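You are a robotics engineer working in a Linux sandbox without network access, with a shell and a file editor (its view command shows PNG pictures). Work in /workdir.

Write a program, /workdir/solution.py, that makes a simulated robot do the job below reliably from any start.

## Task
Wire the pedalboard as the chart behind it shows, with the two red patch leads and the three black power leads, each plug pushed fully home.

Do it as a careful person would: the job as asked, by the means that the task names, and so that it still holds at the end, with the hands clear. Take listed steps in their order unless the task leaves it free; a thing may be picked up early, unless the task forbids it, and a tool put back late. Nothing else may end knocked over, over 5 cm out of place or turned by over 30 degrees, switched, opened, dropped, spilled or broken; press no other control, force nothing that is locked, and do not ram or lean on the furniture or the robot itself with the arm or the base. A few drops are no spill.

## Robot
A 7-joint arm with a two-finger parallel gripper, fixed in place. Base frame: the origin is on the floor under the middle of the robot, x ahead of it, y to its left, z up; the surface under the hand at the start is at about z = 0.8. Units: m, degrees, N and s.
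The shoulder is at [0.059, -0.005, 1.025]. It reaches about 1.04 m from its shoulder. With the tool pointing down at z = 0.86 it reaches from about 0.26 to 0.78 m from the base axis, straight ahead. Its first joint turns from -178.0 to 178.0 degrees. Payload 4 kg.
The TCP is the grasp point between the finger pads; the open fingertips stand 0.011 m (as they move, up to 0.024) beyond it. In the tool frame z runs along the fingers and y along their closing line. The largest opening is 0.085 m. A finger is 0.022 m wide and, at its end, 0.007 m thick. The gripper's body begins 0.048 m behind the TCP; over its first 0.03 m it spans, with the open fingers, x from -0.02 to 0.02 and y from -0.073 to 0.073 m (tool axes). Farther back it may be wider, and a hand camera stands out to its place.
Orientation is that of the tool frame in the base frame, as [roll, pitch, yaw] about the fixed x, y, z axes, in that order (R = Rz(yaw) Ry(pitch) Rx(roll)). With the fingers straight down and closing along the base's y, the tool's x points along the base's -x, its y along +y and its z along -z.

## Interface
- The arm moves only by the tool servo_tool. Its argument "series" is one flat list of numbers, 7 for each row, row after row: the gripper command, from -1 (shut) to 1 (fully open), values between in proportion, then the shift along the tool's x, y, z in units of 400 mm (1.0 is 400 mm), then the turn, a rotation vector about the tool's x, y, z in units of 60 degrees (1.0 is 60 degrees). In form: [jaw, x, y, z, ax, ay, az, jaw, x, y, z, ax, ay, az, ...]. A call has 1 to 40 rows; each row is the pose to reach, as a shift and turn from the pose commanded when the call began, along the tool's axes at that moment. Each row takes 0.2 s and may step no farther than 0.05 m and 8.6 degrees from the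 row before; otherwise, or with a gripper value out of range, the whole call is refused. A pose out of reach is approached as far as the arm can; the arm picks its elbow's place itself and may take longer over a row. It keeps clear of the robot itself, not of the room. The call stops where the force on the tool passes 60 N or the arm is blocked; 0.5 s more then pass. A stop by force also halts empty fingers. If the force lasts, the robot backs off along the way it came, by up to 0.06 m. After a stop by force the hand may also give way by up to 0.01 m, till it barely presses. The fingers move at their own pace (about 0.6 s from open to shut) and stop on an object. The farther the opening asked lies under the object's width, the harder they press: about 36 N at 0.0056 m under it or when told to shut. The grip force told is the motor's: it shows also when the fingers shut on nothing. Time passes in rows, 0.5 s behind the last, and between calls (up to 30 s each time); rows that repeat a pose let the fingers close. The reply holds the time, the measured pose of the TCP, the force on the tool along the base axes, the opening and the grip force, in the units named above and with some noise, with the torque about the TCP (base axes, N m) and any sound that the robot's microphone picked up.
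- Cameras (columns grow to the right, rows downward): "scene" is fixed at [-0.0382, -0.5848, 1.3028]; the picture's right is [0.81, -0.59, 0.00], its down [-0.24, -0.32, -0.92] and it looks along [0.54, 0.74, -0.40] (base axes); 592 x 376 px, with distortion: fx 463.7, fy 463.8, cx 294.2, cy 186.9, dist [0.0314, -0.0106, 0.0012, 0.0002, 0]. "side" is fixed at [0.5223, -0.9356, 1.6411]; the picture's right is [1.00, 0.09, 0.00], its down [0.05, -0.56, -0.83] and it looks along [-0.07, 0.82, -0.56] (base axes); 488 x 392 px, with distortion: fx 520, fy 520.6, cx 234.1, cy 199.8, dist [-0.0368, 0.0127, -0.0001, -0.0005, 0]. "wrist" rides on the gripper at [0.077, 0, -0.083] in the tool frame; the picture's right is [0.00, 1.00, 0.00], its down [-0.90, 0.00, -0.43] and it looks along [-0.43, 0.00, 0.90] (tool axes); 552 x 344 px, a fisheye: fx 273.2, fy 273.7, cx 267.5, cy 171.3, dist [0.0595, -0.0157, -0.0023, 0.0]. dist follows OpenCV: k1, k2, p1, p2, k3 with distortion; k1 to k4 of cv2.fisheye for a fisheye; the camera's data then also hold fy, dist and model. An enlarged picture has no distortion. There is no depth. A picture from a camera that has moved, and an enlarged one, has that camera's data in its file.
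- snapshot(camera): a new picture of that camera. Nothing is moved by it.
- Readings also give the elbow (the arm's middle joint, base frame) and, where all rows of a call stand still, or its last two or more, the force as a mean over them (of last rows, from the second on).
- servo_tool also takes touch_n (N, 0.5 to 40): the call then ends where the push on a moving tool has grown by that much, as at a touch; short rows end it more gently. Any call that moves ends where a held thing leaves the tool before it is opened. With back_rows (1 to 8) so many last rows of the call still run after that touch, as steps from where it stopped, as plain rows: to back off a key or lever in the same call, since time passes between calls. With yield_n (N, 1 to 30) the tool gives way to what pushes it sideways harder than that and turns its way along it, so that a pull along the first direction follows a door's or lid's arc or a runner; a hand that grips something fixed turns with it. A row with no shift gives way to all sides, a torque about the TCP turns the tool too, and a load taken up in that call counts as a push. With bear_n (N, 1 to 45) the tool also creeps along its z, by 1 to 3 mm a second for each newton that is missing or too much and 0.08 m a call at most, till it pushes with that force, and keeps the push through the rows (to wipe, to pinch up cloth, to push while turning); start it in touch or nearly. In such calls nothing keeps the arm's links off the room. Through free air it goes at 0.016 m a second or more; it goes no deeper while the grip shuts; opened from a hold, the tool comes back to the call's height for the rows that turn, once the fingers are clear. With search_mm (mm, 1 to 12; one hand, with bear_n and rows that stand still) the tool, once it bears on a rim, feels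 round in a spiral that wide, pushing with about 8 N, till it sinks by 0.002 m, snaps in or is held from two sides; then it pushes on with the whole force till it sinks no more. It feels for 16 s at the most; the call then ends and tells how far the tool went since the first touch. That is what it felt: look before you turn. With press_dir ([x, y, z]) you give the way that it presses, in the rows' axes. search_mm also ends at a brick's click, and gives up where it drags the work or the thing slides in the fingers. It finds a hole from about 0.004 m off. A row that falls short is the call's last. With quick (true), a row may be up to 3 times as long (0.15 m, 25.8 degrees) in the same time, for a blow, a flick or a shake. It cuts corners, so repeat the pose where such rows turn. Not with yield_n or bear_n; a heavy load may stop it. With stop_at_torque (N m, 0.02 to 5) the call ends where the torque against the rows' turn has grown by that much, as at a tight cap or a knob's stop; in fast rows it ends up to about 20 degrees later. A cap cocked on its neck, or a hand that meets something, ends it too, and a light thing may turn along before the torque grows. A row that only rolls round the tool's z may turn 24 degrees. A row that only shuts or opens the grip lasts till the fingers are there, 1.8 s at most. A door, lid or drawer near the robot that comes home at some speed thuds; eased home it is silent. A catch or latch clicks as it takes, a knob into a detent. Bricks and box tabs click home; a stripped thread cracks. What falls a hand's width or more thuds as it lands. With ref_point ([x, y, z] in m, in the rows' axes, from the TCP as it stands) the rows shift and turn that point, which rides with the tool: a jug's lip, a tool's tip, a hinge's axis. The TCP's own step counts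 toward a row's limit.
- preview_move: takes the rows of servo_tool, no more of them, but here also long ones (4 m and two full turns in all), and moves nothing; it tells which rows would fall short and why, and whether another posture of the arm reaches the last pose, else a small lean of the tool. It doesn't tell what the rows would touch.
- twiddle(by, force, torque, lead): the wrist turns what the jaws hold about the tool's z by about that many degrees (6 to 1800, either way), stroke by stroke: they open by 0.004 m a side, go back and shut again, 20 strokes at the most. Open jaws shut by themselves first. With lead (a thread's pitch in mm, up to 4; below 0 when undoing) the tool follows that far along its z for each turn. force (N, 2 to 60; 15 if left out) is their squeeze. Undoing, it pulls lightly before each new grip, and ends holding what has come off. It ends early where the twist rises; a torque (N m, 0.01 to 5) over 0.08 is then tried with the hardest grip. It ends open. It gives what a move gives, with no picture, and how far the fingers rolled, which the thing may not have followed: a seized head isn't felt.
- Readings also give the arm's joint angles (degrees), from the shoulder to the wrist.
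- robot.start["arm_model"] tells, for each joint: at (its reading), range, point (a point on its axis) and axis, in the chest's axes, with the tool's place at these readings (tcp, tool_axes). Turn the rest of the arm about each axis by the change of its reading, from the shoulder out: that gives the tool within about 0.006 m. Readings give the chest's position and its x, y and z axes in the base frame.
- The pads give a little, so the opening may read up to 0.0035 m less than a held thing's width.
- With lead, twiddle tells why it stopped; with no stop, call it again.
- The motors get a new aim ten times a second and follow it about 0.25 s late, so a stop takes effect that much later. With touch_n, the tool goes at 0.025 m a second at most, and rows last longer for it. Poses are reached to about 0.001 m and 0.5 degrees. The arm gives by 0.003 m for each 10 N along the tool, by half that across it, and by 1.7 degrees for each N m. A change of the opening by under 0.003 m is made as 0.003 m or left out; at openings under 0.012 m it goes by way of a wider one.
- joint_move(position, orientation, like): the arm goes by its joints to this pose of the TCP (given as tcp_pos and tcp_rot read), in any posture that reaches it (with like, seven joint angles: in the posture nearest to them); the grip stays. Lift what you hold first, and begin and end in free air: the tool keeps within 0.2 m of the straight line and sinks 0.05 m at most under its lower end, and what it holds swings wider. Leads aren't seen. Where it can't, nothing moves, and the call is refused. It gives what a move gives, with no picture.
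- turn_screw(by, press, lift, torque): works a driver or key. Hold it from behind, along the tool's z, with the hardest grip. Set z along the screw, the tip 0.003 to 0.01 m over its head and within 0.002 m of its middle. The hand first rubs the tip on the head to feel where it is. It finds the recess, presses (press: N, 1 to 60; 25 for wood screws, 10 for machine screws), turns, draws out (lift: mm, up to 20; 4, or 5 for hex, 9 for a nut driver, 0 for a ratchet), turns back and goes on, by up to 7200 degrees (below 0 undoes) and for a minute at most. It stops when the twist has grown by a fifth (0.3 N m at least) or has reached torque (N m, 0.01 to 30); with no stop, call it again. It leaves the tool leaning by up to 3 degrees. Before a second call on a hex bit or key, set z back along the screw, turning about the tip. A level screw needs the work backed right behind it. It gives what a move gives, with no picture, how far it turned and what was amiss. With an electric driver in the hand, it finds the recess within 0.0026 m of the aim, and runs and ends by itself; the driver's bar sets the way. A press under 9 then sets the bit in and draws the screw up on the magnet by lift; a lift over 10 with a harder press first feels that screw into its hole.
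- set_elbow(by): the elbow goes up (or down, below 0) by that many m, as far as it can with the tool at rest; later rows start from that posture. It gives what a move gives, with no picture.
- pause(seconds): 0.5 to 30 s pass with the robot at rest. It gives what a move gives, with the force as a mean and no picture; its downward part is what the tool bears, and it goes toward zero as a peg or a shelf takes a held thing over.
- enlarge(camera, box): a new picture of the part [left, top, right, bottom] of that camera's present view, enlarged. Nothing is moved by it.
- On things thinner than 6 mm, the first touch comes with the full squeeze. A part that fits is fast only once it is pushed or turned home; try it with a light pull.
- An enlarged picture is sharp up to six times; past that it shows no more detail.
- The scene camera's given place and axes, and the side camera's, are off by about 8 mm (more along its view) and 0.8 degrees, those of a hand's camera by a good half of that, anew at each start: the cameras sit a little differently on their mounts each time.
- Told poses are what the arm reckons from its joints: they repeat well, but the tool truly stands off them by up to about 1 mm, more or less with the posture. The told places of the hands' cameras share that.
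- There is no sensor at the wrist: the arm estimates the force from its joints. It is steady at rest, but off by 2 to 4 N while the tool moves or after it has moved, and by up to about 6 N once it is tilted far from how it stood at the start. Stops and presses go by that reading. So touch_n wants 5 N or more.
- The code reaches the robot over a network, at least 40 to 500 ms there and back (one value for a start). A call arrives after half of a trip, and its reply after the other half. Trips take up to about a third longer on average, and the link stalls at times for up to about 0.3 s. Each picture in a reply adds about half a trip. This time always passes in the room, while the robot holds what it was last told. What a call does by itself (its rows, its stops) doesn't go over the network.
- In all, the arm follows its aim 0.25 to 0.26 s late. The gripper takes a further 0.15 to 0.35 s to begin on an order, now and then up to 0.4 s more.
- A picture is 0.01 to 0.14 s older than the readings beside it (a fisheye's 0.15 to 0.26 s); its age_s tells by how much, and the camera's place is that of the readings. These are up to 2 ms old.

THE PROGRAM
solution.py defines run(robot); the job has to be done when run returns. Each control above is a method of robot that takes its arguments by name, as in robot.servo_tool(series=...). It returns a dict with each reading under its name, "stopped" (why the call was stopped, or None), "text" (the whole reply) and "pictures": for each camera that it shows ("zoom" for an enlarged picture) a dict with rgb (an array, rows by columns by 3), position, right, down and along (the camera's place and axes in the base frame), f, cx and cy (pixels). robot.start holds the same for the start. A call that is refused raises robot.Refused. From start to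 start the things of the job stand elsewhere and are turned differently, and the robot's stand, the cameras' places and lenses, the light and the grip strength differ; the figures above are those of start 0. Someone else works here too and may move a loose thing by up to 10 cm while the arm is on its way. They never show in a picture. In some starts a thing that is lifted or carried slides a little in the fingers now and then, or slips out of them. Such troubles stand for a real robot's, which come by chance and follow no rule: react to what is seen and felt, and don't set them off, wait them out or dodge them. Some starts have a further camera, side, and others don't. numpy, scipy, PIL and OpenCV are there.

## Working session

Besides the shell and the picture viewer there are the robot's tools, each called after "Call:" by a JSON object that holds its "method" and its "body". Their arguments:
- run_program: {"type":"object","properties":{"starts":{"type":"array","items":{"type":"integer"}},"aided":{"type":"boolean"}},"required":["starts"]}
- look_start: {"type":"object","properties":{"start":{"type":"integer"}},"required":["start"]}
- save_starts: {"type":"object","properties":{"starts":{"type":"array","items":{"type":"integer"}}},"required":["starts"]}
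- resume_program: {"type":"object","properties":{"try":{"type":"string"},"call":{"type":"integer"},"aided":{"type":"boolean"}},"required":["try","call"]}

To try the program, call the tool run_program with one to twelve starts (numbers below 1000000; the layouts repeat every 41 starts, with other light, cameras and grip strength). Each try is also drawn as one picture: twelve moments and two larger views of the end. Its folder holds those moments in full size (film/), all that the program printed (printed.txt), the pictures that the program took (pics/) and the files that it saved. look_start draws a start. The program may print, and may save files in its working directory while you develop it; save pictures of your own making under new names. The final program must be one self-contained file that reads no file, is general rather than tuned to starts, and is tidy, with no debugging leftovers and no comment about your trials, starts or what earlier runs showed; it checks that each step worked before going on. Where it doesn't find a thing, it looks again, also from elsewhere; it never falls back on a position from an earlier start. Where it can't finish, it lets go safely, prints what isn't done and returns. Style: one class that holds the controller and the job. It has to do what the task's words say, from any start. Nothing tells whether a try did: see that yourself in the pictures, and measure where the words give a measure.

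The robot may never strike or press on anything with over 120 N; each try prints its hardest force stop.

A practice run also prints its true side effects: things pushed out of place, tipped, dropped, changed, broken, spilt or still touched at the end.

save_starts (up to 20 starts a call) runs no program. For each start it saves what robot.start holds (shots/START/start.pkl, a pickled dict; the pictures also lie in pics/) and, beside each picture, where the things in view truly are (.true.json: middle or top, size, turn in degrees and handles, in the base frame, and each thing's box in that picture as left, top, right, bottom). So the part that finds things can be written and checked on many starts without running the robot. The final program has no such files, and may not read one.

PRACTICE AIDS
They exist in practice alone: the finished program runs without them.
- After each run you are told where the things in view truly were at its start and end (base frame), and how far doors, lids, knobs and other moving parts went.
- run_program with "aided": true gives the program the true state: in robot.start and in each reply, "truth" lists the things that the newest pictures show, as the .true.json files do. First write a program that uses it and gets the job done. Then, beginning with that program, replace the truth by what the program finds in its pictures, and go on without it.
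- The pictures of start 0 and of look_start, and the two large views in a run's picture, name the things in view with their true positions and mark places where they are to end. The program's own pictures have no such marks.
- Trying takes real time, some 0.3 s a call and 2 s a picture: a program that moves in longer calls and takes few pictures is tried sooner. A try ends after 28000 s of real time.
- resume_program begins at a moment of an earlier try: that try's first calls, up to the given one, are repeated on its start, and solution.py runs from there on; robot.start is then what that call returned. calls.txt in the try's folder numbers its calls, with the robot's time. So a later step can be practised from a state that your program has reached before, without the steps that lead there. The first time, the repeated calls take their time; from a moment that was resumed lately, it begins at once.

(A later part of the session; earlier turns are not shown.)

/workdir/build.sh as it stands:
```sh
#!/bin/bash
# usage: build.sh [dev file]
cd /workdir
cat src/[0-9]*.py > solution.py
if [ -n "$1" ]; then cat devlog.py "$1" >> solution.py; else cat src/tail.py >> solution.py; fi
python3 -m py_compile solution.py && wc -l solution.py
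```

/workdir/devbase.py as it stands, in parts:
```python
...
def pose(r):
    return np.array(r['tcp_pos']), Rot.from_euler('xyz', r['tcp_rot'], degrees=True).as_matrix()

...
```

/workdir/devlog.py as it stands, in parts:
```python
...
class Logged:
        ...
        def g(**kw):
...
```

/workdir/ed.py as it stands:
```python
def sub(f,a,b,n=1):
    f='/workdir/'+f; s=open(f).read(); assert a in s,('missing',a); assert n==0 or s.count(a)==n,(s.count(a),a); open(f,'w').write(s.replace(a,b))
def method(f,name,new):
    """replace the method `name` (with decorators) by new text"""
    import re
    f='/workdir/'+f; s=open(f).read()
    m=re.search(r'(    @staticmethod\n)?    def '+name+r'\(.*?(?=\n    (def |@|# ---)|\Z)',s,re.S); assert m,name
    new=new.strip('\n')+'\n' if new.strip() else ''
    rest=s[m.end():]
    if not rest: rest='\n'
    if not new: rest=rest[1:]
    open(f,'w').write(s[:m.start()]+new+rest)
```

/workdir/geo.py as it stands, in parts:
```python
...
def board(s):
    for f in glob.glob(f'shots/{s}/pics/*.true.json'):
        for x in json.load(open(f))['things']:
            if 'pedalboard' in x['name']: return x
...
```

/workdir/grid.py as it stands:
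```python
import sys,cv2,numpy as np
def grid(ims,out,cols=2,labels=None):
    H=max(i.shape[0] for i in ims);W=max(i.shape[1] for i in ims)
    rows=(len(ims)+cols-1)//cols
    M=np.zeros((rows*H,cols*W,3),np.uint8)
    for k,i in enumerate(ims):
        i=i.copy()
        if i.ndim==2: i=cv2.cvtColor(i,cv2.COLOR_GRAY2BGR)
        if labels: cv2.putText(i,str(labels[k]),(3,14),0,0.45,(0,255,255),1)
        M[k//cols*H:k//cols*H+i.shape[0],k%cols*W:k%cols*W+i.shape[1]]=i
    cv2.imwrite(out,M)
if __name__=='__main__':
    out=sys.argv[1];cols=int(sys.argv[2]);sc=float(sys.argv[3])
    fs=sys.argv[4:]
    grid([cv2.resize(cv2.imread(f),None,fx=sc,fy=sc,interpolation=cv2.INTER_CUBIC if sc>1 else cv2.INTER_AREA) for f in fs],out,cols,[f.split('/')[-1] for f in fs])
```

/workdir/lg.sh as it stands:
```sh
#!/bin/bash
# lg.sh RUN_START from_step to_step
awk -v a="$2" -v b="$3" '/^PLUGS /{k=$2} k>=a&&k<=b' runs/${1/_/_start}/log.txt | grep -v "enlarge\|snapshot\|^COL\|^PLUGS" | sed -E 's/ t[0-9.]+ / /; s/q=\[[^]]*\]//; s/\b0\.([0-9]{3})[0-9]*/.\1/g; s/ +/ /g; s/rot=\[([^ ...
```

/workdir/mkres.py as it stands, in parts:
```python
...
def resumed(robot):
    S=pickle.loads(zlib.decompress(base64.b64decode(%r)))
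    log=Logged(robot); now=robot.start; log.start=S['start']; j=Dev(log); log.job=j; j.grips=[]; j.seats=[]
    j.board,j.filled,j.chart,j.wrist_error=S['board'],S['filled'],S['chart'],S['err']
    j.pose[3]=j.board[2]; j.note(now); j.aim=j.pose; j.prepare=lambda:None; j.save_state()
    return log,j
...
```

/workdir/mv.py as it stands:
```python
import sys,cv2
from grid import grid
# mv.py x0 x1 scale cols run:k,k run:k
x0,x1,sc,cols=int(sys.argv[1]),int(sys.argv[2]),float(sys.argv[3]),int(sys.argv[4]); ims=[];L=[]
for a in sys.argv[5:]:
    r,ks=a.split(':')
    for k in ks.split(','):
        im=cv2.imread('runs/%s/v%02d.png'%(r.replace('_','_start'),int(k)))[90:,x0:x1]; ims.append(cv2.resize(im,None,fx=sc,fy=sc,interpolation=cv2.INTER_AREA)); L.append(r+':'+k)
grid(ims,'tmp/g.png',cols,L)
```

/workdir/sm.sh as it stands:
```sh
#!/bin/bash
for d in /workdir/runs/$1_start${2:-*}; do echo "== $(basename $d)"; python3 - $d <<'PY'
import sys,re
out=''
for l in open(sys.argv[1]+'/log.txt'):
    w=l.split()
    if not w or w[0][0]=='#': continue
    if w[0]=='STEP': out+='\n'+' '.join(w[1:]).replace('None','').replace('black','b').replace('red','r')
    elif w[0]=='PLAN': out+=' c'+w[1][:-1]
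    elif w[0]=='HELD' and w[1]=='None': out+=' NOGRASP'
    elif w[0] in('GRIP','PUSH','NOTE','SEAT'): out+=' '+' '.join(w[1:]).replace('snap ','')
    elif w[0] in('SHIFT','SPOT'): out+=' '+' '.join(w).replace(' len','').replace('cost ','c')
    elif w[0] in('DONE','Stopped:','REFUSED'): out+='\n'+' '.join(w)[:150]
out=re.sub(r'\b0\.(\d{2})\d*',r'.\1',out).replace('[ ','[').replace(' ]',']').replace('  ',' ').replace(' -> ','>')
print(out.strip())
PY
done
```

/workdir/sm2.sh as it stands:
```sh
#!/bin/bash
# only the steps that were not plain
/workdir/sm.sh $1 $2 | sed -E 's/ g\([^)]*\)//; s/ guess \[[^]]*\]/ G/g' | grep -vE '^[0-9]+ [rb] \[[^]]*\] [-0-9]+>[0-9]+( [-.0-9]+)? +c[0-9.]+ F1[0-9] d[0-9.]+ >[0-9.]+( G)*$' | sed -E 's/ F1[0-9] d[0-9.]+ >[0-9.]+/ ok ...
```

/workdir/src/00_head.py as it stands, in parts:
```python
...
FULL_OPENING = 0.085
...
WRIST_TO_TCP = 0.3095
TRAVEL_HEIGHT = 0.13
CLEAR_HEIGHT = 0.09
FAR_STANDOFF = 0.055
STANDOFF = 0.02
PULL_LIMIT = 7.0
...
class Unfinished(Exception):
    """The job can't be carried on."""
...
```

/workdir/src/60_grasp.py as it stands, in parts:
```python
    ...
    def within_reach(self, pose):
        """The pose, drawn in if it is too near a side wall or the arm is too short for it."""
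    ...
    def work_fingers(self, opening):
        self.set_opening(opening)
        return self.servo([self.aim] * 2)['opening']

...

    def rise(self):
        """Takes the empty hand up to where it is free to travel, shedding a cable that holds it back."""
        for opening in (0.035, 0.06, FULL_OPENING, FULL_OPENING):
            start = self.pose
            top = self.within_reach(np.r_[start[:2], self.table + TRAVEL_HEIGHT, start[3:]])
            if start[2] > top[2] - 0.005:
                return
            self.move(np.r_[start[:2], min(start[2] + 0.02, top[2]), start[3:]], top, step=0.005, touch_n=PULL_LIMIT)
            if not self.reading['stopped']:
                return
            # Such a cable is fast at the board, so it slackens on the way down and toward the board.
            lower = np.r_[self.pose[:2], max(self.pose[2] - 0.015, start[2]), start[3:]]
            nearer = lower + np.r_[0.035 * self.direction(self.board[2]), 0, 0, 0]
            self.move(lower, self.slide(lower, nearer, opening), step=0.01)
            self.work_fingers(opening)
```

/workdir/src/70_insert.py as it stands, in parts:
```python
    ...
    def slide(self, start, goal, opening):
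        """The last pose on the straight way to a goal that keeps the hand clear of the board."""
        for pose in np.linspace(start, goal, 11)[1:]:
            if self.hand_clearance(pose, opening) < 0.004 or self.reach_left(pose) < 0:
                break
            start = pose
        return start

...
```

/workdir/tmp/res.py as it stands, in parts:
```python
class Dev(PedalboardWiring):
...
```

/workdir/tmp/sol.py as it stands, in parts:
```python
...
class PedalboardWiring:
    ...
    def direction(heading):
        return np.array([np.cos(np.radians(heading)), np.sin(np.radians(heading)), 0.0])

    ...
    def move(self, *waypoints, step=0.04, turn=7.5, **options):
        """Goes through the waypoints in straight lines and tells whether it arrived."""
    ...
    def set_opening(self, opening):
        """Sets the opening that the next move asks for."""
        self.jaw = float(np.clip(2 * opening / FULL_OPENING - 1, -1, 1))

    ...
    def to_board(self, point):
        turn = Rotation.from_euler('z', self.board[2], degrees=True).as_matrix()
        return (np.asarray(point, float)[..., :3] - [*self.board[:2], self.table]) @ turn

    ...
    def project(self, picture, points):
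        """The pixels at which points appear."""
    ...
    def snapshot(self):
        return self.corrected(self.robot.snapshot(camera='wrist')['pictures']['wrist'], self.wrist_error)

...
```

Call:
{"method": "run_program", "body": {"starts": [191,199,171,173,175,203,201,197,194,182,178,179]}}

```text
start 191: the program ran to its end; ended at 1409 s after 659 calls; force stops 0; side effects: none; picture: runs/048_start191/film.png
truly, at the start (base frame, m): red patch lead middle [0.298, 0.455, 0.804]; patch plug middle [0.382, 0.37, 0.807], turned -128.0 degrees; patch plug middle [0.408, 0.408, 0.807], turned -131.0 degrees; red patch lead middle [0.646, 0.19, 0.803]; patch plug middle [0.534, 0.23, 0.807], turned -135.0 degrees; patch plug middle [0.558, 0.271, 0.807], turned -138.0 degrees; black power lead middle [0.196, 0.503, 0.802]; power plug middle [0.263, 0.414, 0.805], turned -153.0 degrees; power plug middle [0.294, 0.45, 0.805], turned 64.0 degrees; black power lead middle [0.488, 0.208, 0.802]; power plug middle [0.388, 0.257, 0.805], turned -141.0 degrees; power plug middle [0.418, 0.295, 0.805], turned 73.0 degrees; black power lead middle [0.628, 0.113, 0.802]; power plug middle [0.517, 0.122, 0.805], turned -117.0 degrees; power plug middle [0.532, 0.169, 0.806], turned -54.0 degrees; pedalboard middle [0.55, 0.42, 0.845], turned -46.0 degrees
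truly, at the end (base frame, m): red patch lead middle [0.328, 0.392, 0.827]; patch plug middle [0.431, 0.45, 0.849], turned -53.0 degrees; patch plug middle [0.387, 0.495, 0.849], turned 138.0 degrees; red patch lead middle [0.477, 0.259, 0.832]; patch plug middle [0.475, 0.406, 0.849], turned 132.0 degrees; patch plug middle [0.624, 0.255, 0.849], turned 132.0 degrees; black power lead middle [0.374, 0.367, 0.83]; power plug middle [0.519, 0.351, 0.849], turned -86.0 degrees; power plug middle [0.36, 0.512, 0.849], turned 137.0 degrees; black power lead middle [0.409, 0.326, 0.825]; power plug middle [0.447, 0.423, 0.849], turned -35.0 degrees; power plug middle [0.544, 0.325, 0.849], turned 123.0 degrees; black power lead middle [0.529, 0.193, 0.83]; power plug middle [0.641, 0.228, 0.849], turned -67.0 degrees; power plug middle [0.569, 0.301, 0.849], turned 143.0 degrees; pedalboard middle [0.552, 0.421, 0.845], turned -45.0 degrees

start 199: the program ran to its end; ended at 1167 s after 539 calls; force stops 0; side effects: none; picture: runs/048_start199/film.png
truly, at the start (base frame, m): red patch lead middle [0.412, 0.199, 0.803]; patch plug middle [0.455, 0.088, 0.807], turned 131.0 degrees; patch plug middle [0.495, 0.114, 0.807], turned -159.0 degrees; red patch lead middle [0.416, -0.134, 0.804]; patch plug middle [0.442, -0.017, 0.807], turned -23.0 degrees; patch plug middle [0.486, -0.037, 0.807], turned -22.0 degrees; black power lead middle [0.41, 0.395, 0.802]; power plug middle [0.379, 0.287, 0.805], turned 25.0 degrees; power plug middle [0.426, 0.284, 0.805], turned 166.0 degrees; black power lead middle [0.384, -0.019, 0.802]; power plug middle [0.341, 0.078, 0.805], turned -166.0 degrees; power plug middle [0.386, 0.095, 0.805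], turned 43.0 degrees; black power lead middle [0.409, -0.25, 0.804]; power plug middle [0.364, -0.146, 0.807], turned -20.0 degrees; power plug middle [0.414, -0.14, 0.807], turned -84.0 degrees; pedalboard middle [0.606, 0.093, 0.845], turned -91.0 degrees
truly, at the end (base frame, m): red patch lead middle [0.431, 0.232, 0.826]; patch plug middle [0.544, 0.199, 0.849], turned -93.0 degrees; patch plug middle [0.545, 0.262, 0.849], turned 95.0 degrees; red patch lead middle [0.443, 0.031, 0.826]; patch plug middle [0.543, 0.137, 0.849], turned -86.0 degrees; patch plug middle [0.541, -0.076, 0.849], turned 87.0 degrees; black power lead middle [0.445, 0.179, 0.832]; power plug middle [0.535, 0.066, 0.849], turned -95.0 degrees; power plug middle [0.538, 0.293, 0.849], turned 91.0 degrees; black power lead middle [0.435, 0.109, 0.828]; power plug middle [0.536, 0.168, 0.849], turned -88.0 degrees; power plug middle [0.535, 0.031, 0.849], turned -76.0 degrees; black power lead middle [0.438, -0.054, 0.832]; power plug middle [0.535, -0.004, 0.849], turned -93.0 degrees; power plug middle [0.534, -0.107, 0.849], turned -94.0 degrees; pedalboard middle [0.608, 0.092, 0.845], turned -91.0 degrees

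start 171: the program ran to its end; ended at 1247 s after 575 calls; force stops 0; side effects: none; picture: runs/048_start171/film.png
truly, at the start (base frame, m): red patch lead middle [0.341, 0.458, 0.803]; patch plug middle [0.374, 0.343, 0.807], turned 30.0 degrees; patch plug middle [0.416, 0.365, 0.807], turned -161.0 degrees; red patch lead middle [0.544, 0.098, 0.803]; patch plug middle [0.484, 0.203, 0.807], turned 176.0 degrees; patch plug middle [0.53, 0.215, 0.807], turned 48.0 degrees; black power lead middle [0.165, 0.5, 0.802]; power plug middle [0.172, 0.389, 0.805], turned -176.0 degrees; power plug middle [0.218, 0.402, 0.805], turned 141.0 degrees; black power lead middle [0.429, 0.128, 0.802]; power plug middle [0.373, 0.224, 0.805], turned -173.0 degrees; power plug middle [0.419, 0.239, 0.805], turned 31.0 degrees; black power lead middle [0.524, 0.008, 0.802]; power plug middle [0.456, 0.097, 0.806], turned -16.0 degrees; power plug middle [0.499, 0.118, 0.805], turned 30.0 degrees; pedalboard middle [0.532, 0.396, 0.845], turned -44.0 degrees
truly, at the end (base frame, m): red patch lead middle [0.321, 0.388, 0.829]; patch plug middle [0.423, 0.443, 0.849], turned 169.0 degrees; patch plug middle [0.381, 0.49, 0.849], turned 133.0 degrees; red patch lead middle [0.464, 0.251, 0.827]; patch plug middle [0.465, 0.397, 0.849], turned 121.0 degrees; patch plug middle [0.608, 0.24, 0.849], turned 129.0 degrees; black power lead middle [0.367, 0.381, 0.852]; power plug middle [0.507, 0.339, 0.849], turned -27.0 degrees; power plug middle [0.355, 0.508, 0.849], turned -47.0 degrees; black power lead middle [0.414, 0.297, 0.838]; power plug middle [0.439, 0.415, 0.849], turned 132.0 degrees; power plug middle [0.531, 0.314, 0.849], turned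 133.0 degrees; black power lead middle [0.513, 0.178, 0.826]; power plug middle [0.555, 0.288, 0.849], turned -44.0 degrees; power plug middle [0.624, 0.212, 0.849], turned 9.0 degrees; pedalboard middle [0.543, 0.408, 0.845], turned -48.0 degrees

start 173: the program ran to its end; ended at 1366 s after 687 calls; force stops 0; side effects: pedalboard tipped; pedalboard was pushed out of place; picture: runs/048_start173/film.png
truly, at the start (base frame, m): red patch lead middle [0.477, 0.253, 0.803]; patch plug middle [0.446, 0.137, 0.807], turned 96.0 degrees; patch plug middle [0.494, 0.135, 0.807], turned 166.0 degrees; red patch lead middle [0.521, -0.097, 0.803]; patch plug middle [0.463, 0.008, 0.807], turned -179.0 degrees; patch plug middle [0.509, 0.022, 0.807], turned 174.0 degrees; black power lead middle [0.367, 0.361, 0.802]; power plug middle [0.364, 0.249, 0.805], turned 15.0 degrees; power plug middle [0.411, 0.258, 0.805], turned 24.0 degrees; black power lead middle [0.407, -0.05, 0.802]; power plug middle [0.37, 0.055, 0.805], turned 176.0 degrees; power plug middle [0.418, 0.061, 0.805], turned 72.0 degrees; black power lead middle [0.419, -0.216, 0.802]; power plug middle [0.416, -0.105, 0.806], turned -117.0 degrees; power plug middle [0.463, -0.114, 0.805], turned 27.0 degrees; pedalboard middle [0.609, -0.047, 0.845], turned -89.0 degrees
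truly, at the end (base frame, m): red patch lead middle [0.349, -0.002, 1.001]; patch plug middle [0.387, -0.056, 0.922], turned -13.0 degrees; patch plug middle [0.401, 0.005, 0.922], turned -5.0 degrees; red patch lead middle [0.358, -0.221, 1.026]; patch plug middle [0.374, -0.117, 0.922], turned 168.0 degrees; patch plug middle [0.327, -0.324, 0.922], turned 145.0 degrees; black power lead middle [0.398, -0.093, 0.932]; power plug middle [0.418, -0.104, 0.813], turned 43.0 degrees; power plug middle [0.409, 0.036, 0.93], turned -2.0 degrees; black power lead middle [0.336, -0.107, 0.919]; power plug middle [0.382, -0.087, 0.93], turned 172.0 degrees; power plug middle [0.338, 0.002, 0.809], turned 151.0 degrees; black power lead middle [-0.032, -0.197, 0.05]; power plug middle [-0.147, -0.134, 0.053], turned 5.0 degrees; power plug middle [-0.097, -0.183, 0.051], turned -154.0 degrees; pedalboard middle [0.353, -0.157, 0.858], turned -103.0 degrees

start 175: the program ran to its end; ended at 796 s after 385 calls; force stops 0; side effects: none; picture: runs/048_start175/film.png
truly, at the start (base frame, m): red patch lead middle [0.202, 0.563, 0.803]; patch plug middle [0.288, 0.48, 0.807], turned 157.0 degrees; patch plug middle [0.313, 0.521, 0.807], turned -133.0 degrees; red patch lead middle [0.587, 0.213, 0.803]; patch plug middle [0.482, 0.27, 0.807], turned -147.0 degrees; patch plug middle [0.513, 0.307, 0.807], turned -154.0 degrees; black power lead middle [0.109, 0.54, 0.802]; power plug middle [0.176, 0.45, 0.805], turned -141.0 degrees; power plug middle [0.207, 0.487, 0.805], turned 77.0 degrees; black power lead middle [0.406, 0.262, 0.802]; power plug middle [0.329, 0.325, 0.805], turned -156.0 degrees; power plug middle [0.37, 0.351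, 0.805], turned 44.0 degrees; black power lead middle [0.535, 0.139, 0.802]; power plug middle [0.434, 0.186, 0.805], turned 55.0 degrees; power plug middle [0.464, 0.225, 0.806], turned 148.0 degrees; pedalboard middle [0.504, 0.472, 0.845], turned -45.0 degrees
truly, at the end (base frame, m): red patch lead middle [0.279, 0.443, 0.826]; patch plug middle [0.383, 0.5, 0.849], turned -63.0 degrees; patch plug middle [0.338, 0.544, 0.849], turned 138.0 degrees; red patch lead middle [0.431, 0.311, 0.829]; patch plug middle [0.427, 0.456, 0.849], turned 29.0 degrees; patch plug middle [0.578, 0.307, 0.849], turned 133.0 degrees; black power lead middle [0.327, 0.414, 0.835]; power plug middle [0.472, 0.401, 0.849], turned -50.0 degrees; power plug middle [0.311, 0.561, 0.848], turned 140.0 degrees; black power lead middle [0.389, 0.354, 0.824]; power plug middle [0.4, 0.473, 0.849], turned -33.0 degrees; power plug middle [0.497, 0.377, 0.849], turned 67.0 degrees; black power lead middle [0.486, 0.24, 0.826]; power plug middle [0.522, 0.352, 0.849], turned -42.0 degrees; power plug middle [0.595, 0.28, 0.849], turned -5.0 degrees; pedalboard middle [0.504, 0.472, 0.845], turned -45.0 degrees

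start 203: the program ran to its end; ended at 1516 s after 657 calls; force stops 0; side effects: none; picture: runs/048_start203/film.png
truly, at the start (base frame, m): red patch lead middle [0.304, 0.486, 0.803]; patch plug middle [0.331, 0.37, 0.807], turned 27.0 degrees; patch plug middle [0.375, 0.391, 0.807], turned 26.0 degrees; red patch lead middle [0.531, 0.238, 0.803]; patch plug middle [0.423, 0.289, 0.807], turned -144.0 degrees; patch plug middle [0.452, 0.328, 0.807], turned -157.0 degrees; black power lead middle [0.069, 0.527, 0.802]; power plug middle [0.144, 0.444, 0.805], turned 57.0 degrees; power plug middle [0.172, 0.483, 0.805], turned 62.0 degrees; black power lead middle [0.4, 0.226, 0.802]; power plug middle [0.292, 0.254, 0.805], turned -125.0 degrees; power plug middle [0.313, 0.297, 0.805], turned 86.0 degrees; black power lead middle [0.541, 0.07, 0.802]; power plug middle [0.45, 0.135, 0.805], turned -147.0 degrees; power plug middle [0.485, 0.167, 0.805], turned 66.0 degrees; pedalboard middle [0.528, 0.392, 0.845], turned -47.0 degrees
truly, at the end (base frame, m): red patch lead middle [0.318, 0.347, 0.834]; patch plug middle [0.403, 0.413, 0.849], turned -45.0 degrees; patch plug middle [0.358, 0.457, 0.849], turned -50.0 degrees; red patch lead middle [0.452, 0.224, 0.827]; patch plug middle [0.447, 0.369, 0.849], turned -40.0 degrees; patch plug middle [0.598, 0.219, 0.849], turned 133.0 degrees; black power lead middle [0.343, 0.332, 0.85]; power plug middle [0.493, 0.314, 0.848], turned 160.0 degrees; power plug middle [0.332, 0.474, 0.849], turned 149.0 degrees; black power lead middle [0.397, 0.264, 0.825]; power plug middle [0.42, 0.386, 0.849], turned -38.0 degrees; power plug middle [0.517, 0.289, 0.849], turned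 -26.0 degrees; black power lead middle [0.506, 0.153, 0.824]; power plug middle [0.542, 0.264, 0.849], turned -37.0 degrees; power plug middle [0.615, 0.192, 0.849], turned -13.0 degrees; pedalboard middle [0.524, 0.384, 0.845], turned -45.0 degrees

start 201: the program ran to its end; ended at 1015 s after 450 calls; force stops 0; side effects: none; picture: runs/048_start201/film.png
truly, at the start (base frame, m): red patch lead middle [0.308, 0.492, 0.803]; patch plug middle [0.362, 0.385, 0.807], turned 138.0 degrees; patch plug middle [0.399, 0.415, 0.807], turned -152.0 degrees; red patch lead middle [0.529, 0.211, 0.804]; patch plug middle [0.458, 0.308, 0.807], turned 27.0 degrees; patch plug middle [0.502, 0.326, 0.807], turned 26.0 degrees; black power lead middle [0.098, 0.525, 0.802]; power plug middle [0.17, 0.439, 0.805], turned -138.0 degrees; power plug middle [0.199, 0.477, 0.805], turned 148.0 degrees; black power lead middle [0.427, 0.247, 0.802]; power plug middle [0.325, 0.292, 0.805], turned -135.0 degrees; power plug middle [0.353, 0.331, 0.805], turned 78.0 degrees; black power lead middle [0.565, 0.133, 0.803]; power plug middle [0.456, 0.167, 0.805], turned -125.0 degrees; power plug middle [0.473, 0.178, 0.806], turned -24.0 degrees
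truly, at the end (base frame, m): red patch lead middle [0.272, 0.454, 0.826]; patch plug middle [0.369, 0.522, 0.849], turned -86.0 degrees; patch plug middle [0.32, 0.563, 0.849], turned 142.0 degrees; red patch lead middle [0.435, 0.338, 0.826]; patch plug middle [0.417, 0.483, 0.849], turned -37.0 degrees; patch plug middle [0.58, 0.347, 0.849], turned -29.0 degrees; black power lead middle [0.321, 0.432, 0.834]; power plug middle [0.467, 0.432, 0.849], turned -82.0 degrees; power plug middle [0.292, 0.577, 0.849], turned 143.0 degrees; black power lead middle [0.375, 0.374, 0.825]; power plug middle [0.388, 0.497, 0.849], turned -37.0 degrees; power plug middle [0.494, 0.409, 0.849], turned 119.0 degrees; black power lead middle [0.516, 0.275, 0.83]; power plug middle [0.599, 0.321, 0.848], turned 133.0 degrees; power plug middle [0.521, 0.387, 0.849], turned 140.0 degrees; pedalboard middle [0.492, 0.505, 0.845], turned -40.0 degrees

start 197: the program ran to its end; ended at 972 s after 477 calls; force stops 0; side effects: none; picture: runs/048_start197/film.png
truly, at the start (base frame, m): red patch lead middle [0.257, 0.498, 0.803]; patch plug middle [0.315, 0.394, 0.807], turned 140.0 degrees; patch plug middle [0.351, 0.425, 0.807], turned -150.0 degrees; red patch lead middle [0.468, 0.255, 0.803]; patch plug middle [0.374, 0.33, 0.807], turned -156.0 degrees; patch plug middle [0.411, 0.36, 0.807], turned -163.0 degrees; black power lead middle [0.048, 0.512, 0.802]; power plug middle [0.12, 0.426, 0.805], turned -139.0 degrees; power plug middle [0.149, 0.464, 0.805], turned 80.0 degrees; black power lead middle [0.374, 0.268, 0.802]; power plug middle [0.273, 0.298, 0.805], turned -116.0 degrees; power plug middle [0.288, 0.344, 0.805],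 turned 83.0 degrees; black power lead middle [0.518, 0.109, 0.802]; power plug middle [0.409, 0.134, 0.805], turned -125.0 degrees; power plug middle [0.429, 0.177, 0.805], turned 77.0 degrees; pedalboard middle [0.436, 0.491, 0.845], turned -47.0 degrees
truly, at the end (base frame, m): red patch lead middle [0.213, 0.472, 0.826]; patch plug middle [0.318, 0.527, 0.849], turned 173.0 degrees; patch plug middle [0.275, 0.573, 0.849], turned 135.0 degrees; red patch lead middle [0.357, 0.336, 0.828]; patch plug middle [0.36, 0.481, 0.849], turned 34.0 degrees; patch plug middle [0.504, 0.324, 0.849], turned 131.0 degrees; black power lead middle [0.257, 0.446, 0.834]; power plug middle [0.403, 0.424, 0.849], turned 135.0 degrees; power plug middle [0.249, 0.591, 0.849], turned 135.0 degrees; black power lead middle [0.299, 0.386, 0.825]; power plug middle [0.334, 0.499, 0.849], turned -21.0 degrees; power plug middle [0.427, 0.398, 0.849], turned 87.0 degrees; black power lead middle [0.408, 0.263, 0.825]; power plug middle [0.45, 0.372, 0.849], turned -34.0 degrees; power plug middle [0.519, 0.297, 0.849], turned 128.0 degrees; pedalboard middle [0.438, 0.493, 0.845], turned -47.0 degrees
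truly, parts that move: left low cupboard door turns from 0 (shut) to 108 (open) degrees: 0 at the start, 0 to 0 on the way, 0 at the end

start 194: the program ran to its end; ended at 1121 s after 505 calls; force stops 0; side effects: none; picture: runs/048_start194/film.png
truly, at the start (base frame, m): red patch lead middle [0.335, 0.571, 0.803]; patch plug middle [0.394, 0.481, 0.807], turned 97.0 degrees; patch plug middle [0.427, 0.515, 0.807], turned -161.0 degrees; red patch lead middle [0.676, 0.294, 0.803]; patch plug middle [0.56, 0.323, 0.807], turned -128.0 degrees; patch plug middle [0.58, 0.366, 0.807], turned -144.0 degrees; black power lead middle [0.187, 0.662, 0.802]; power plug middle [0.243, 0.565, 0.805], turned 61.0 degrees; power plug middle [0.277, 0.598, 0.805], turned -140.0 degrees; black power lead middle [0.517, 0.33, 0.802]; power plug middle [0.441, 0.41, 0.805], turned -153.0 degrees; power plug middle [0.481, 0.437, 0.805], turned 45.0 degrees; black power lead middle [0.652, 0.162, 0.802]; power plug middle [0.541, 0.175, 0.805], turned -120.0 degrees; power plug middle [0.556, 0.22, 0.805], turned 80.0 degrees
truly, at the end (base frame, m): red patch lead middle [0.307, 0.542, 0.826]; patch plug middle [0.401, 0.593, 0.849], turned -104.0 degrees; patch plug middle [0.357, 0.637, 0.849], turned 138.0 degrees; red patch lead middle [0.449, 0.404, 0.828]; patch plug middle [0.445, 0.549, 0.849], turned 134.0 degrees; patch plug middle [0.596, 0.399, 0.849], turned 133.0 degrees; black power lead middle [0.352, 0.515, 0.837]; power plug middle [0.491, 0.493, 0.849], turned 137.0 degrees; power plug middle [0.329, 0.653, 0.849], turned 162.0 degrees; black power lead middle [0.393, 0.448, 0.825]; power plug middle [0.418, 0.566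, 0.849], turned 125.0 degrees; power plug middle [0.516, 0.469, 0.849], turned -27.0 degrees; black power lead middle [0.503, 0.334, 0.825]; power plug middle [0.541, 0.444, 0.849], turned 13.0 degrees; power plug middle [0.613, 0.372, 0.849], turned 129.0 degrees; pedalboard middle [0.522, 0.564, 0.845], turned -45.0 degrees

start 182: the program ran to its end; ended at 1057 s after 463 calls; force stops 0; side effects: none; picture: runs/048_start182/film.png
truly, at the start (base frame, m): red patch lead middle [0.194, 0.578, 0.803]; patch plug middle [0.227, 0.463, 0.807], turned 128.0 degrees; patch plug middle [0.269, 0.485, 0.807], turned -163.0 degrees; red patch lead middle [0.526, 0.225, 0.803]; patch plug middle [0.417, 0.275, 0.807], turned -143.0 degrees; patch plug middle [0.445, 0.313, 0.807], turned -150.0 degrees; black power lead middle [0.087, 0.618, 0.802]; power plug middle [0.095, 0.506, 0.805], turned -174.0 degrees; power plug middle [0.141, 0.52, 0.805], turned 38.0 degrees; black power lead middle [0.272, 0.361, 0.802]; power plug middle [0.166, 0.396, 0.805], turned -129.0 degrees; power plug middle [0.19, 0.437, 0.805], turned 81.0 degrees; black power lead middle [0.468, 0.176, 0.802]; power plug middle [0.359, 0.2, 0.805], turned -127.0 degrees; power plug middle [0.379, 0.244, 0.805], turned 81.0 degrees; pedalboard middle [0.393, 0.528, 0.845], turned -50.0 degrees
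truly, at the end (base frame, m): red patch lead middle [0.168, 0.517, 0.826]; patch plug middle [0.275, 0.566, 0.849], turned -54.0 degrees; patch plug middle [0.234, 0.614, 0.849], turned 136.0 degrees; red patch lead middle [0.307, 0.374, 0.827]; patch plug middle [0.315, 0.519, 0.849], turned -40.0 degrees; patch plug middle [0.453, 0.357, 0.849], turned 128.0 degrees; black power lead middle [0.213, 0.485, 0.833]; power plug middle [0.355, 0.46, 0.849], turned -54.0 degrees; power plug middle [0.208, 0.633, 0.849], turned 133.0 degrees; black power lead middle [0.255, 0.421, 0.824]; power plug middle [0.289, 0.538, 0.849], turned 114.0 degrees; power plug middle [0.378, 0.433, 0.849], turned 122.0 degrees; black power lead middle [0.354, 0.3, 0.826]; power plug middle [0.401, 0.407, 0.849], turned 88.0 degrees; power plug middle [0.467, 0.329, 0.849], turned 126.0 degrees; pedalboard middle [0.393, 0.528, 0.845], turned -50.0 degrees

start 178: the program ran to its end; ended at 1018 s after 493 calls; force stops 0; side effects: none; picture: runs/048_start178/film.png
truly, at the start (base frame, m): red patch lead middle [0.349, 0.464, 0.808]; patch plug middle [0.443, 0.388, 0.807], turned 74.0 degrees; patch plug middle [0.462, 0.432, 0.807], turned -161.0 degrees; red patch lead middle [0.65, 0.212, 0.803]; patch plug middle [0.557, 0.287, 0.807], turned -158.0 degrees; patch plug middle [0.594, 0.317, 0.807], turned -165.0 degrees; black power lead middle [0.229, 0.612, 0.802]; power plug middle [0.287, 0.516, 0.805], turned -170.0 degrees; power plug middle [0.322, 0.549, 0.805], turned 116.0 degrees; black power lead middle [0.334, 0.32, 0.801]; power plug middle [0.281, 0.418, 0.805], turned 16.0 degrees; power plug middle [0.327, 0.431, 0.805],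 turned 16.0 degrees; black power lead middle [0.615, 0.121, 0.802]; power plug middle [0.527, 0.189, 0.805], turned -149.0 degrees; power plug middle [0.563, 0.22, 0.805], turned 60.0 degrees
truly, at the end (base frame, m): red patch lead middle [0.335, 0.451, 0.827]; patch plug middle [0.441, 0.507, 0.849], turned -46.0 degrees; patch plug middle [0.395, 0.55, 0.849], turned 140.0 degrees; red patch lead middle [0.497, 0.318, 0.827]; patch plug middle [0.486, 0.465, 0.849], turned -23.0 degrees; patch plug middle [0.642, 0.32, 0.849], turned 135.0 degrees; black power lead middle [0.388, 0.42, 0.835]; power plug middle [0.533, 0.411, 0.849], turned -49.0 degrees; power plug middle [0.367, 0.566, 0.848], turned 141.0 degrees; black power lead middle [0.494, 0.356, 0.832]; power plug middle [0.458, 0.48, 0.849], turned -25.0 degrees; power plug middle [0.559, 0.387, 0.849], turned 136.0 degrees; black power lead middle [0.55, 0.252, 0.825]; power plug middle [0.585, 0.363, 0.849], turned -38.0 degrees; power plug middle [0.66, 0.294, 0.849], turned -9.0 degrees; pedalboard middle [0.563, 0.483, 0.845], turned -43.0 degrees

start 179: the program ran to its end; ended at 933 s after 442 calls; force stops 0; side effects: none; picture: runs/048_start179/film.png
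truly, at the start (base frame, m): red patch lead middle [0.314, 0.578, 0.803]; patch plug middle [0.367, 0.471, 0.807], turned 138.0 degrees; patch plug middle [0.404, 0.501, 0.807], turned -152.0 degrees; red patch lead middle [0.513, 0.326, 0.803]; patch plug middle [0.428, 0.409, 0.807], turned -163.0 degrees; patch plug middle [0.467, 0.436, 0.807], turned -168.0 degrees; black power lead middle [0.099, 0.612, 0.802]; power plug middle [0.179, 0.534, 0.805], turned -133.0 degrees; power plug middle [0.204, 0.575, 0.805], turned 81.0 degrees; black power lead middle [0.316, 0.407, 0.802]; power plug middle [0.217, 0.459, 0.805], turned -139.0 degrees; power plug middle [0.248, 0.496, 0.805], turned 72.0 degrees; black power lead middle [0.514, 0.194, 0.802]; power plug middle [0.435, 0.273, 0.805], turned -159.0 degrees; power plug middle [0.475, 0.299, 0.805], turned 47.0 degrees
truly, at the end (base frame, m): red patch lead middle [0.279, 0.522, 0.826]; patch plug middle [0.381, 0.58, 0.849], turned 166.0 degrees; patch plug middle [0.337, 0.625, 0.849], turned 138.0 degrees; red patch lead middle [0.427, 0.39, 0.828]; patch plug middle [0.425, 0.536, 0.849], turned 132.0 degrees; patch plug middle [0.574, 0.384, 0.849], turned 132.0 degrees; black power lead middle [0.323, 0.497, 0.834]; power plug middle [0.47, 0.48, 0.849], turned -42.0 degrees; power plug middle [0.31, 0.642, 0.849], turned -50.0 degrees; black power lead middle [0.374, 0.431, 0.826]; power plug middle [0.398, 0.553, 0.849], turned -39.0 degrees; power plug middle [0.494, 0.455, 0.849], turned -37.0 degrees; black power lead middle [0.481, 0.319, 0.825]; power plug middle [0.519, 0.43, 0.849], turned -39.0 degrees; power plug middle [0.591, 0.357, 0.849], turned 122.0 degrees; pedalboard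 middle [0.502, 0.55, 0.845], turned -45.0 degrees
```

```bash
cd /workdir; ./sm2.sh 048 | cut -c1-190 | awk '/^==/{p=($2~/173/)} p' | head -40; tail -5 runs/048_start173/printed.txt
```

```text
== 048_start173
1 r [-.08 .04] 106>5 -.13 c0.0 DRAWn ok
2 r [-.11 -.12] -49>9 c0.1 DRAW ok
3 WAY [-.17 .10] SHIFT .09 back .02
7 b [-.14 .16] 4>6 nomeasure
8 b [-.02 .18] 19>6 c13.0 SPOT [-.08 .06] -41 SHIFT .11 back .02 held
9 b [-.02 .16] 14>6 c12.8 nose SPOT [-.09 .08] -39 SHIFT .02 back .02 nopinch 2:4.0 RESEAT 2 FAIL d30.4 located [0.1 0.2 -0.]
10 b [-.02 .16] 11>6 c12.6 nose SPOT [-.08 .07] -39 SHIFT .03 back .02 held
11 b [-.02 .15] -3>6 c11.7 nose SPOT [-.15 .07] -65 SHIFT .15 back .20
12 b [-.03 .15] -18>6 c11.1 SPOT [-.08 .08] -37 SHIFT .11 back .13
13 b [-.06 .18] 6>6 nomeasure SPOT [-.19 .01] -86 SHIFT .11 back .02
15 b [-.11 -.07] 80>8 c1.6 SPOT [-.19 -.11] 80 SHIFT .04 back .10
17 b [-.08 -.01] -30>7 c0.8 SPOT [-.08 -.07] -43 SHIFT .06 back .02 nopinch moved [3.4 -3.7 0.5] located [-3.2 3.5 -0.4]
18 b [-.08 -.01] -29>7 c0.9 DRAWn carryfail .01 True [-.12 0. .13] held
19 b [-.08 -.01] -31>7 c1.3 SPOT [-.08 -.07] -44 SHIFT .04 back .08 nopinch
20 b [-.07 -.01] -31>7 c1.4 DRAWn carryfail .01 True [-.12 .01 .13] held
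21 b [-.08 -.01] -35>7 c1.4 DRAWn carryfail .01 True [-0.1 -.01 .14] held
22 b [-.08 .31] 67>7 nomeasure SPOT [-.14 .30] 71 SHIFT .09 back .02 nopinch
23 b [-.18 .07] 103>7 nomeasure SPOT [-.19 -.05] -84 SHIFT .01 back .02 nopinch 2:None 1:None 5:None 3:None 4:2.0 RESEAT 4 NOGRASP
24 b [-.10 .20] 50>7 nomeasure SPOT [-.15 .23] 69 SHIFT .03 back .09 nopinch moved [-224.7 -120.4 -11.3]
Stopped: the pedalboard was lost from sight.
DONE 7 687
```

```bash
cd /workdir && ./lg.sh 048_173 18 18 140 | tail -11; echo; ./lg.sh 048_173 21 21 140 | tail -16; python3 mv.py 300 800 0.62 4 048_173:14,15,16,17,18,20,21,22
```

```text
 #522 s2 {T7.0} b=[-.117 .001 .125] r153.7 F=[1.9, 0.3, -2.4] op=.010 stopped in row 2: the force on the tool changed by as much as was aske
NOTE carryfail .010 True [-0.12 0. 0.13]
NOTE held
 #523 s10 b=[-.118 .002 .092] r153.6 F=[1.3, 0.6, 1.2] op=.010 {'mean force': [1.14, 0.68, 1.17]}
 #524 s9 {T7.0} b=[-.085 -.013 .091] r154.1 F=[-0.6, 1.5, 1.6] op=.010 
 #525 s14 {T8} b=[-.085 -.013 .027] r154.1 F=[0.7, 1.6, 2.3] op=.010 
 #526 s2 b=[-.085 -.013 .027] r154.1 F=[0.8, 1.6, 2.2] op=.019 {'mean force': [0.77, 1.62, 2.28]}
 #527 s22 {T7.0} b=[-.085 -.013 .129] r154.1 F=[-1.2, 0.5, 1.2] op=.019 
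 #528 s9 b=[-.120 .000 .309] r-178.4 F=[0.7, 0.0, 1.5] op=.085 {'mean force': [0.39, -0.25, 2.28]}
 #529 joint0 b=[-.119 -.000 .309] r-178.4 F=[0.7, 0.5, 2.1] op=.085 
 #531 s7 b=[-.121 -.099 .309] r-178.4 F=[-0.4, 2.0, 1.9] op=.085 {'mean force': [-0.32, 1.41, 2.01]}

NOTE DRAWn
 #594 s2 {T7.0} b=[-.081 -.017 .028] r147.7 F=[0.1, 1.3, 2.7] op=.010 
 #595 s5 {T7.0} b=[-.113 .003 .029] r147.7 F=[1.6, 1.4, 2.1] op=.010 
 #596 s8 {T7.0} b=[-.113 .003 .090] r147.8 F=[-0.1, 0.4, 3.3] op=.010 
 #597 s5 {T7.0} b=[-.112 .003 .129] r147.5 F=[1.0, 0.2, 0.4] op=.010 
 #598 s12 {T7.0} b=[-.099 -.009 .142] r147.9 F=[2.7, 2.9, -3.2] op=.010 stopped in row 4: the force on the tool changed by as much as was as
NOTE carryfail .010 True [-0.1 -0.01 0.14]
NOTE held
 #599 s10 b=[-.100 -.009 .093] r147.5 F=[2.0, -0.2, 2.0] op=.010 {'mean force': [1.77, -0.16, 2.0]}
 #600 s6 {T7.0} b=[-.081 -.018 .092] r148.1 F=[-0.3, -0.6, 1.5] op=.010 
 #601 s15 {T8} b=[-.082 -.017 .027] r148.1 F=[-0.9, 1.6, 2.2] op=.010 
 #602 s2 b=[-.082 -.017 .027] r148.1 F=[-0.8, 1.7, 2.3] op=.019 {'mean force': [-0.81, 1.64, 2.18]}
 #603 s22 {T7.0} b=[-.082 -.017 .129] r148.0 F=[1.7, 1.4, 0.0] op=.019 
 #604 s9 b=[-.119 -.000 .309] r-178.6 F=[1.0, 0.9, 2.1] op=.085 {'mean force': [0.58, 1.08, 2.7], 'heard': 'pop, thud, thud'}
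 #605 joint0 b=[-0.12 -.000 .309] r-178.6 F=[0.7, 0.3, 2.4] op=.085 
 #607 s7 b=[-.119 -.100 .310] r-178.7 F=[1.7, 1.6, 2.1] op=.085 {'mean force': [1.54, 1.17, 2.26], 'heard': 'thud'}
```

View /workdir/tmp/g.png

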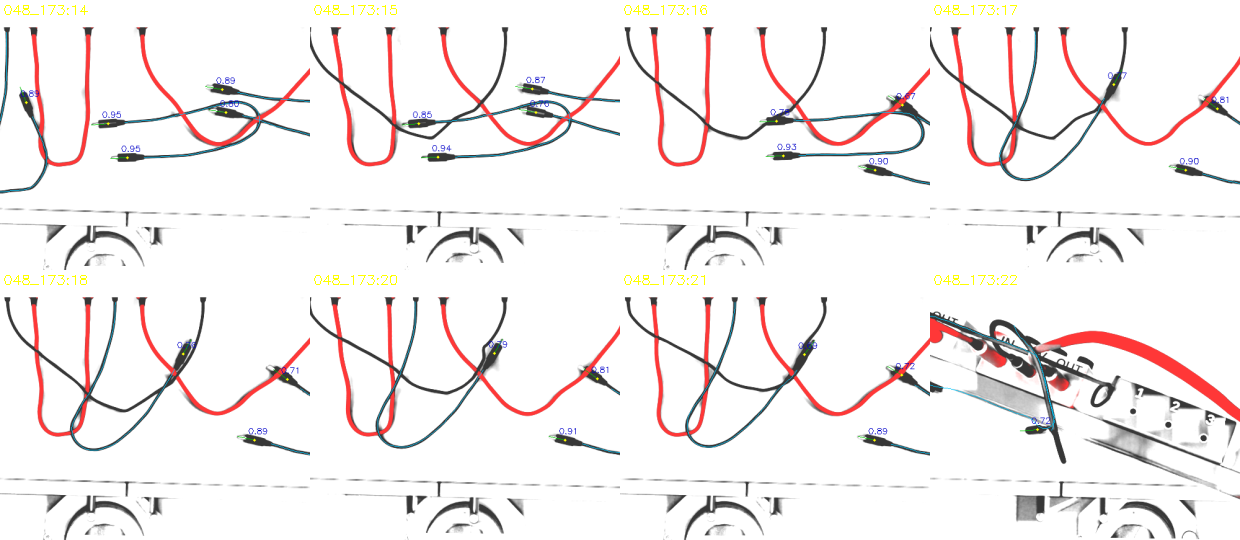

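```bash
cd /workdir && cat > tmp/x6.py <<'E'
def shot(j,name):
    ims=[]
    P=j.pose[:3]+np.array([[a,b,c] for a in(-.05,.05) for b in(-.05,.05) for c in(-0.06,0.05)])
    for cam in ('scene','side'):
        if cam not in j.robot.start['pictures']: continue
        px=j.project(j.robot.start['pictures'][cam],P); lo,hi=px.min(0),px.max(0)
        ims.append(j.robot.enlarge(camera=cam,box=[int(v) for v in (*lo,*hi)])['pictures']['zoom']['rgb'])
    ims.append(j.robot.snapshot(camera='wrist')['pictures']['wrist']['rgb'])
    cv2.imwrite(name+'.png',np.hstack([cv2.resize(i,(int(330*i.shape[1]/i.shape[0]),330)) for i in ims])[:,:,::-1])
def run(robot):
    log,j=resumed(robot); j.set_opening(0.019); shot(j,'h0')
    j.move(j.pose+[0,0,0.12,0,0,0],step=0.005,touch_n=7); shot(j,'h1')
E
python3 mkres.py 048_173 21 tmp/x6.py
```

```text
1916 solution.py
call 581
```

Call:
{"method": "resume_program", "body": {"try": "048_start173", "call": 603}}

```text
start 173: the program ran to its end; ended at 1244 s after 7 calls; force stops 0; side effects: power lead is still touched; picture: runs/049_start173/film.png
truly, at the start (base frame, m): red patch lead middle [0.477, 0.253, 0.803]; patch plug middle [0.446, 0.137, 0.807], turned 96.0 degrees; patch plug middle [0.494, 0.135, 0.807], turned 166.0 degrees; red patch lead middle [0.521, -0.097, 0.803]; patch plug middle [0.463, 0.008, 0.807], turned -179.0 degrees; patch plug middle [0.509, 0.022, 0.807], turned 174.0 degrees; black power lead middle [0.367, 0.361, 0.802]; power plug middle [0.364, 0.249, 0.805], turned 15.0 degrees; power plug middle [0.411, 0.258, 0.805], turned 24.0 degrees; black power lead middle [0.407, -0.05, 0.802]; power plug middle [0.37, 0.055, 0.805], turned 176.0 degrees; power plug middle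 [0.418, 0.061, 0.805], turned 72.0 degrees; black power lead middle [0.419, -0.216, 0.802]; power plug middle [0.416, -0.105, 0.806], turned -117.0 degrees; power plug middle [0.463, -0.114, 0.805], turned 27.0 degrees; pedalboard middle [0.609, -0.047, 0.845], turned -89.0 degrees
truly, at the end (base frame, m): red patch lead middle [0.427, 0.087, 0.826]; patch plug middle [0.541, 0.057, 0.849], turned -106.0 degrees; patch plug middle [0.54, 0.12, 0.849], turned 94.0 degrees; red patch lead middle [0.443, -0.112, 0.833]; patch plug middle [0.543, -0.005, 0.849], turned -80.0 degrees; patch plug middle [0.548, -0.218, 0.849], turned 90.0 degrees; black power lead middle [0.485, 0.007, 0.905]; power plug middle [0.537, -0.077, 0.85], turned 88.0 degrees; power plug middle [0.531, 0.149, 0.849], turned 22.0 degrees; black power lead middle [0.448, 0.027, 0.886]; power plug middle [0.535, 0.026, 0.849], turned -91.0 degrees; power plug middle [0.477, -0.072, 0.814], turned 71.0 degrees; black power lead middle [0.365, -0.281, 0.803]; power plug middle [0.359, -0.163, 0.806], turned 177.0 degrees; power plug middle [0.445, -0.195, 0.806], turned 148.0 degrees; pedalboard middle [0.609, -0.047, 0.845], turned -89.0 degrees
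```

```bash
cd /workdir && grep -v "enlarge\|snapshot" runs/049_start173/log.txt | sed -E 's/q=\[[^]]*\]//' | cut -c1-170; python3 -c "
import cv2,numpy as np
cv2.imwrite('tmp/g.png',np.vstack([cv2.imread('runs/049_start173/h%d.png'%i) for i in (0,1)]))"
```

```text
  #4 t1243.8 servo25 {'touch_n': 7} b=[-0.0816 -0.0142  0.1469] rot=[-179.8, 0.0, 148.2] F=[1.8, 4.6, -2.4] op=0.02  stopped in row 6: the force on the tool changed by as
```

View /workdir/tmp/g.png

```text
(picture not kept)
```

```bash
cd /workdir && python3 - <<'E'
from ed import *
sub('src/00_head.py',"TRAVEL_HEIGHT = 0.13\n","TRAVEL_HEIGHT = 0.13\nFREE_HEIGHT = 0.24\n")
method('src/60_grasp.py','rise','''
    def rise(self):
        """Takes the empty hand up out of the reach of the loops, shedding one that has caught on a finger."""
        for _ in range(8):
            start = self.pose
            if start[2] > self.table + FREE_HEIGHT - 0.005:
                return
            self.move(start + [0, 0, 0.02, 0, 0, 0],
                      *(self.within_reach(np.r_[start[:2], max(start[2] + 0.02, self.table + height), start[3:]])
                        for height in (TRAVEL_HEIGHT, FREE_HEIGHT)), step=0.005, touch_n=PULL_LIMIT)
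            if not self.reading['stopped']:
                return
            self.give_way(start[2])
        raise Unfinished('a cable is caught on the fingers')

    def give_way(self, lowest):
        """Goes down a little and toward a cable's pull and opens the fingers, so that the cable slips off them."""
        pull = np.array(self.reading['force'])
        lower = np.r_[self.pose[:2], max(self.pose[2] - 0.02, lowest), self.pose[3:]]
        self.move(lower, step=0.01)
        pull = (pull - self.reading['force']) * [1, 1, 0]
        opening = min(self.reading['opening'] + 0.03, FULL_OPENING)
        goal = lower + np.r_[0.05 * pull / max(np.linalg.norm(pull), 0.5), 0, 0, 0]
        goal[:3] -= max(self.to_board(goal)[0] - 0.02, 0) * self.direction(self.board[2])
        self.move(self.slide(lower, goal, opening), step=0.005, touch_n=PULL_LIMIT)
        self.work_fingers(opening)
''')
E
cat > tmp/x6.py <<'E'
def shot(j,name):
    ims=[]
    P=j.pose[:3]+np.array([[a,b,c] for a in(-.07,.07) for b in(-.07,.07) for c in(-0.08,0.05)])
    px=j.project(j.robot.start['pictures']['scene'],P); lo,hi=px.min(0),px.max(0)
    i=j.robot.enlarge(camera='scene',box=[int(v) for v in (*lo,*hi)])['pictures']['zoom']['rgb']
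    cv2.imwrite(name+'.png',cv2.resize(i,(400,260))[:,:,::-1])
_gw=Dev.give_way; N=[0]
def gw(s,*a):
    _gw(s,*a); N[0]+=1; shot(s,'h%d'%N[0])
Dev.give_way=gw
def run(robot):
    log,j=resumed(robot); j.set_opening(0.019); j.rise(); shot(j,'h9')
E
python3 mkres.py 048_173 21 tmp/x6.py
cat > hs.sh <<'E'
#!/bin/bash
cd /workdir; grep -v "enlarge\|snapshot" runs/$1*/log.txt | sed -E 's/q=\[[^]]*\]//; s/ t[0-9.]+ / /; s/\b0\.([0-9]{3})[0-9]*/.\1/g; s/ +/ /g; s/.touch_n.: /T/; s/.\x27mean.*//; s/stopped in.*/STOP/' | cut -c1-120
python3 -c "
import cv2,glob
from grid import grid
F=sorted(glob.glob('runs/$1*/h?.png')); F and grid([cv2.imread(f) for f in F],'tmp/g.png',4,[f[-6:-4] for f in F])"
E
chmod +x hs.sh
```

```text
1927 solution.py
call 581
```

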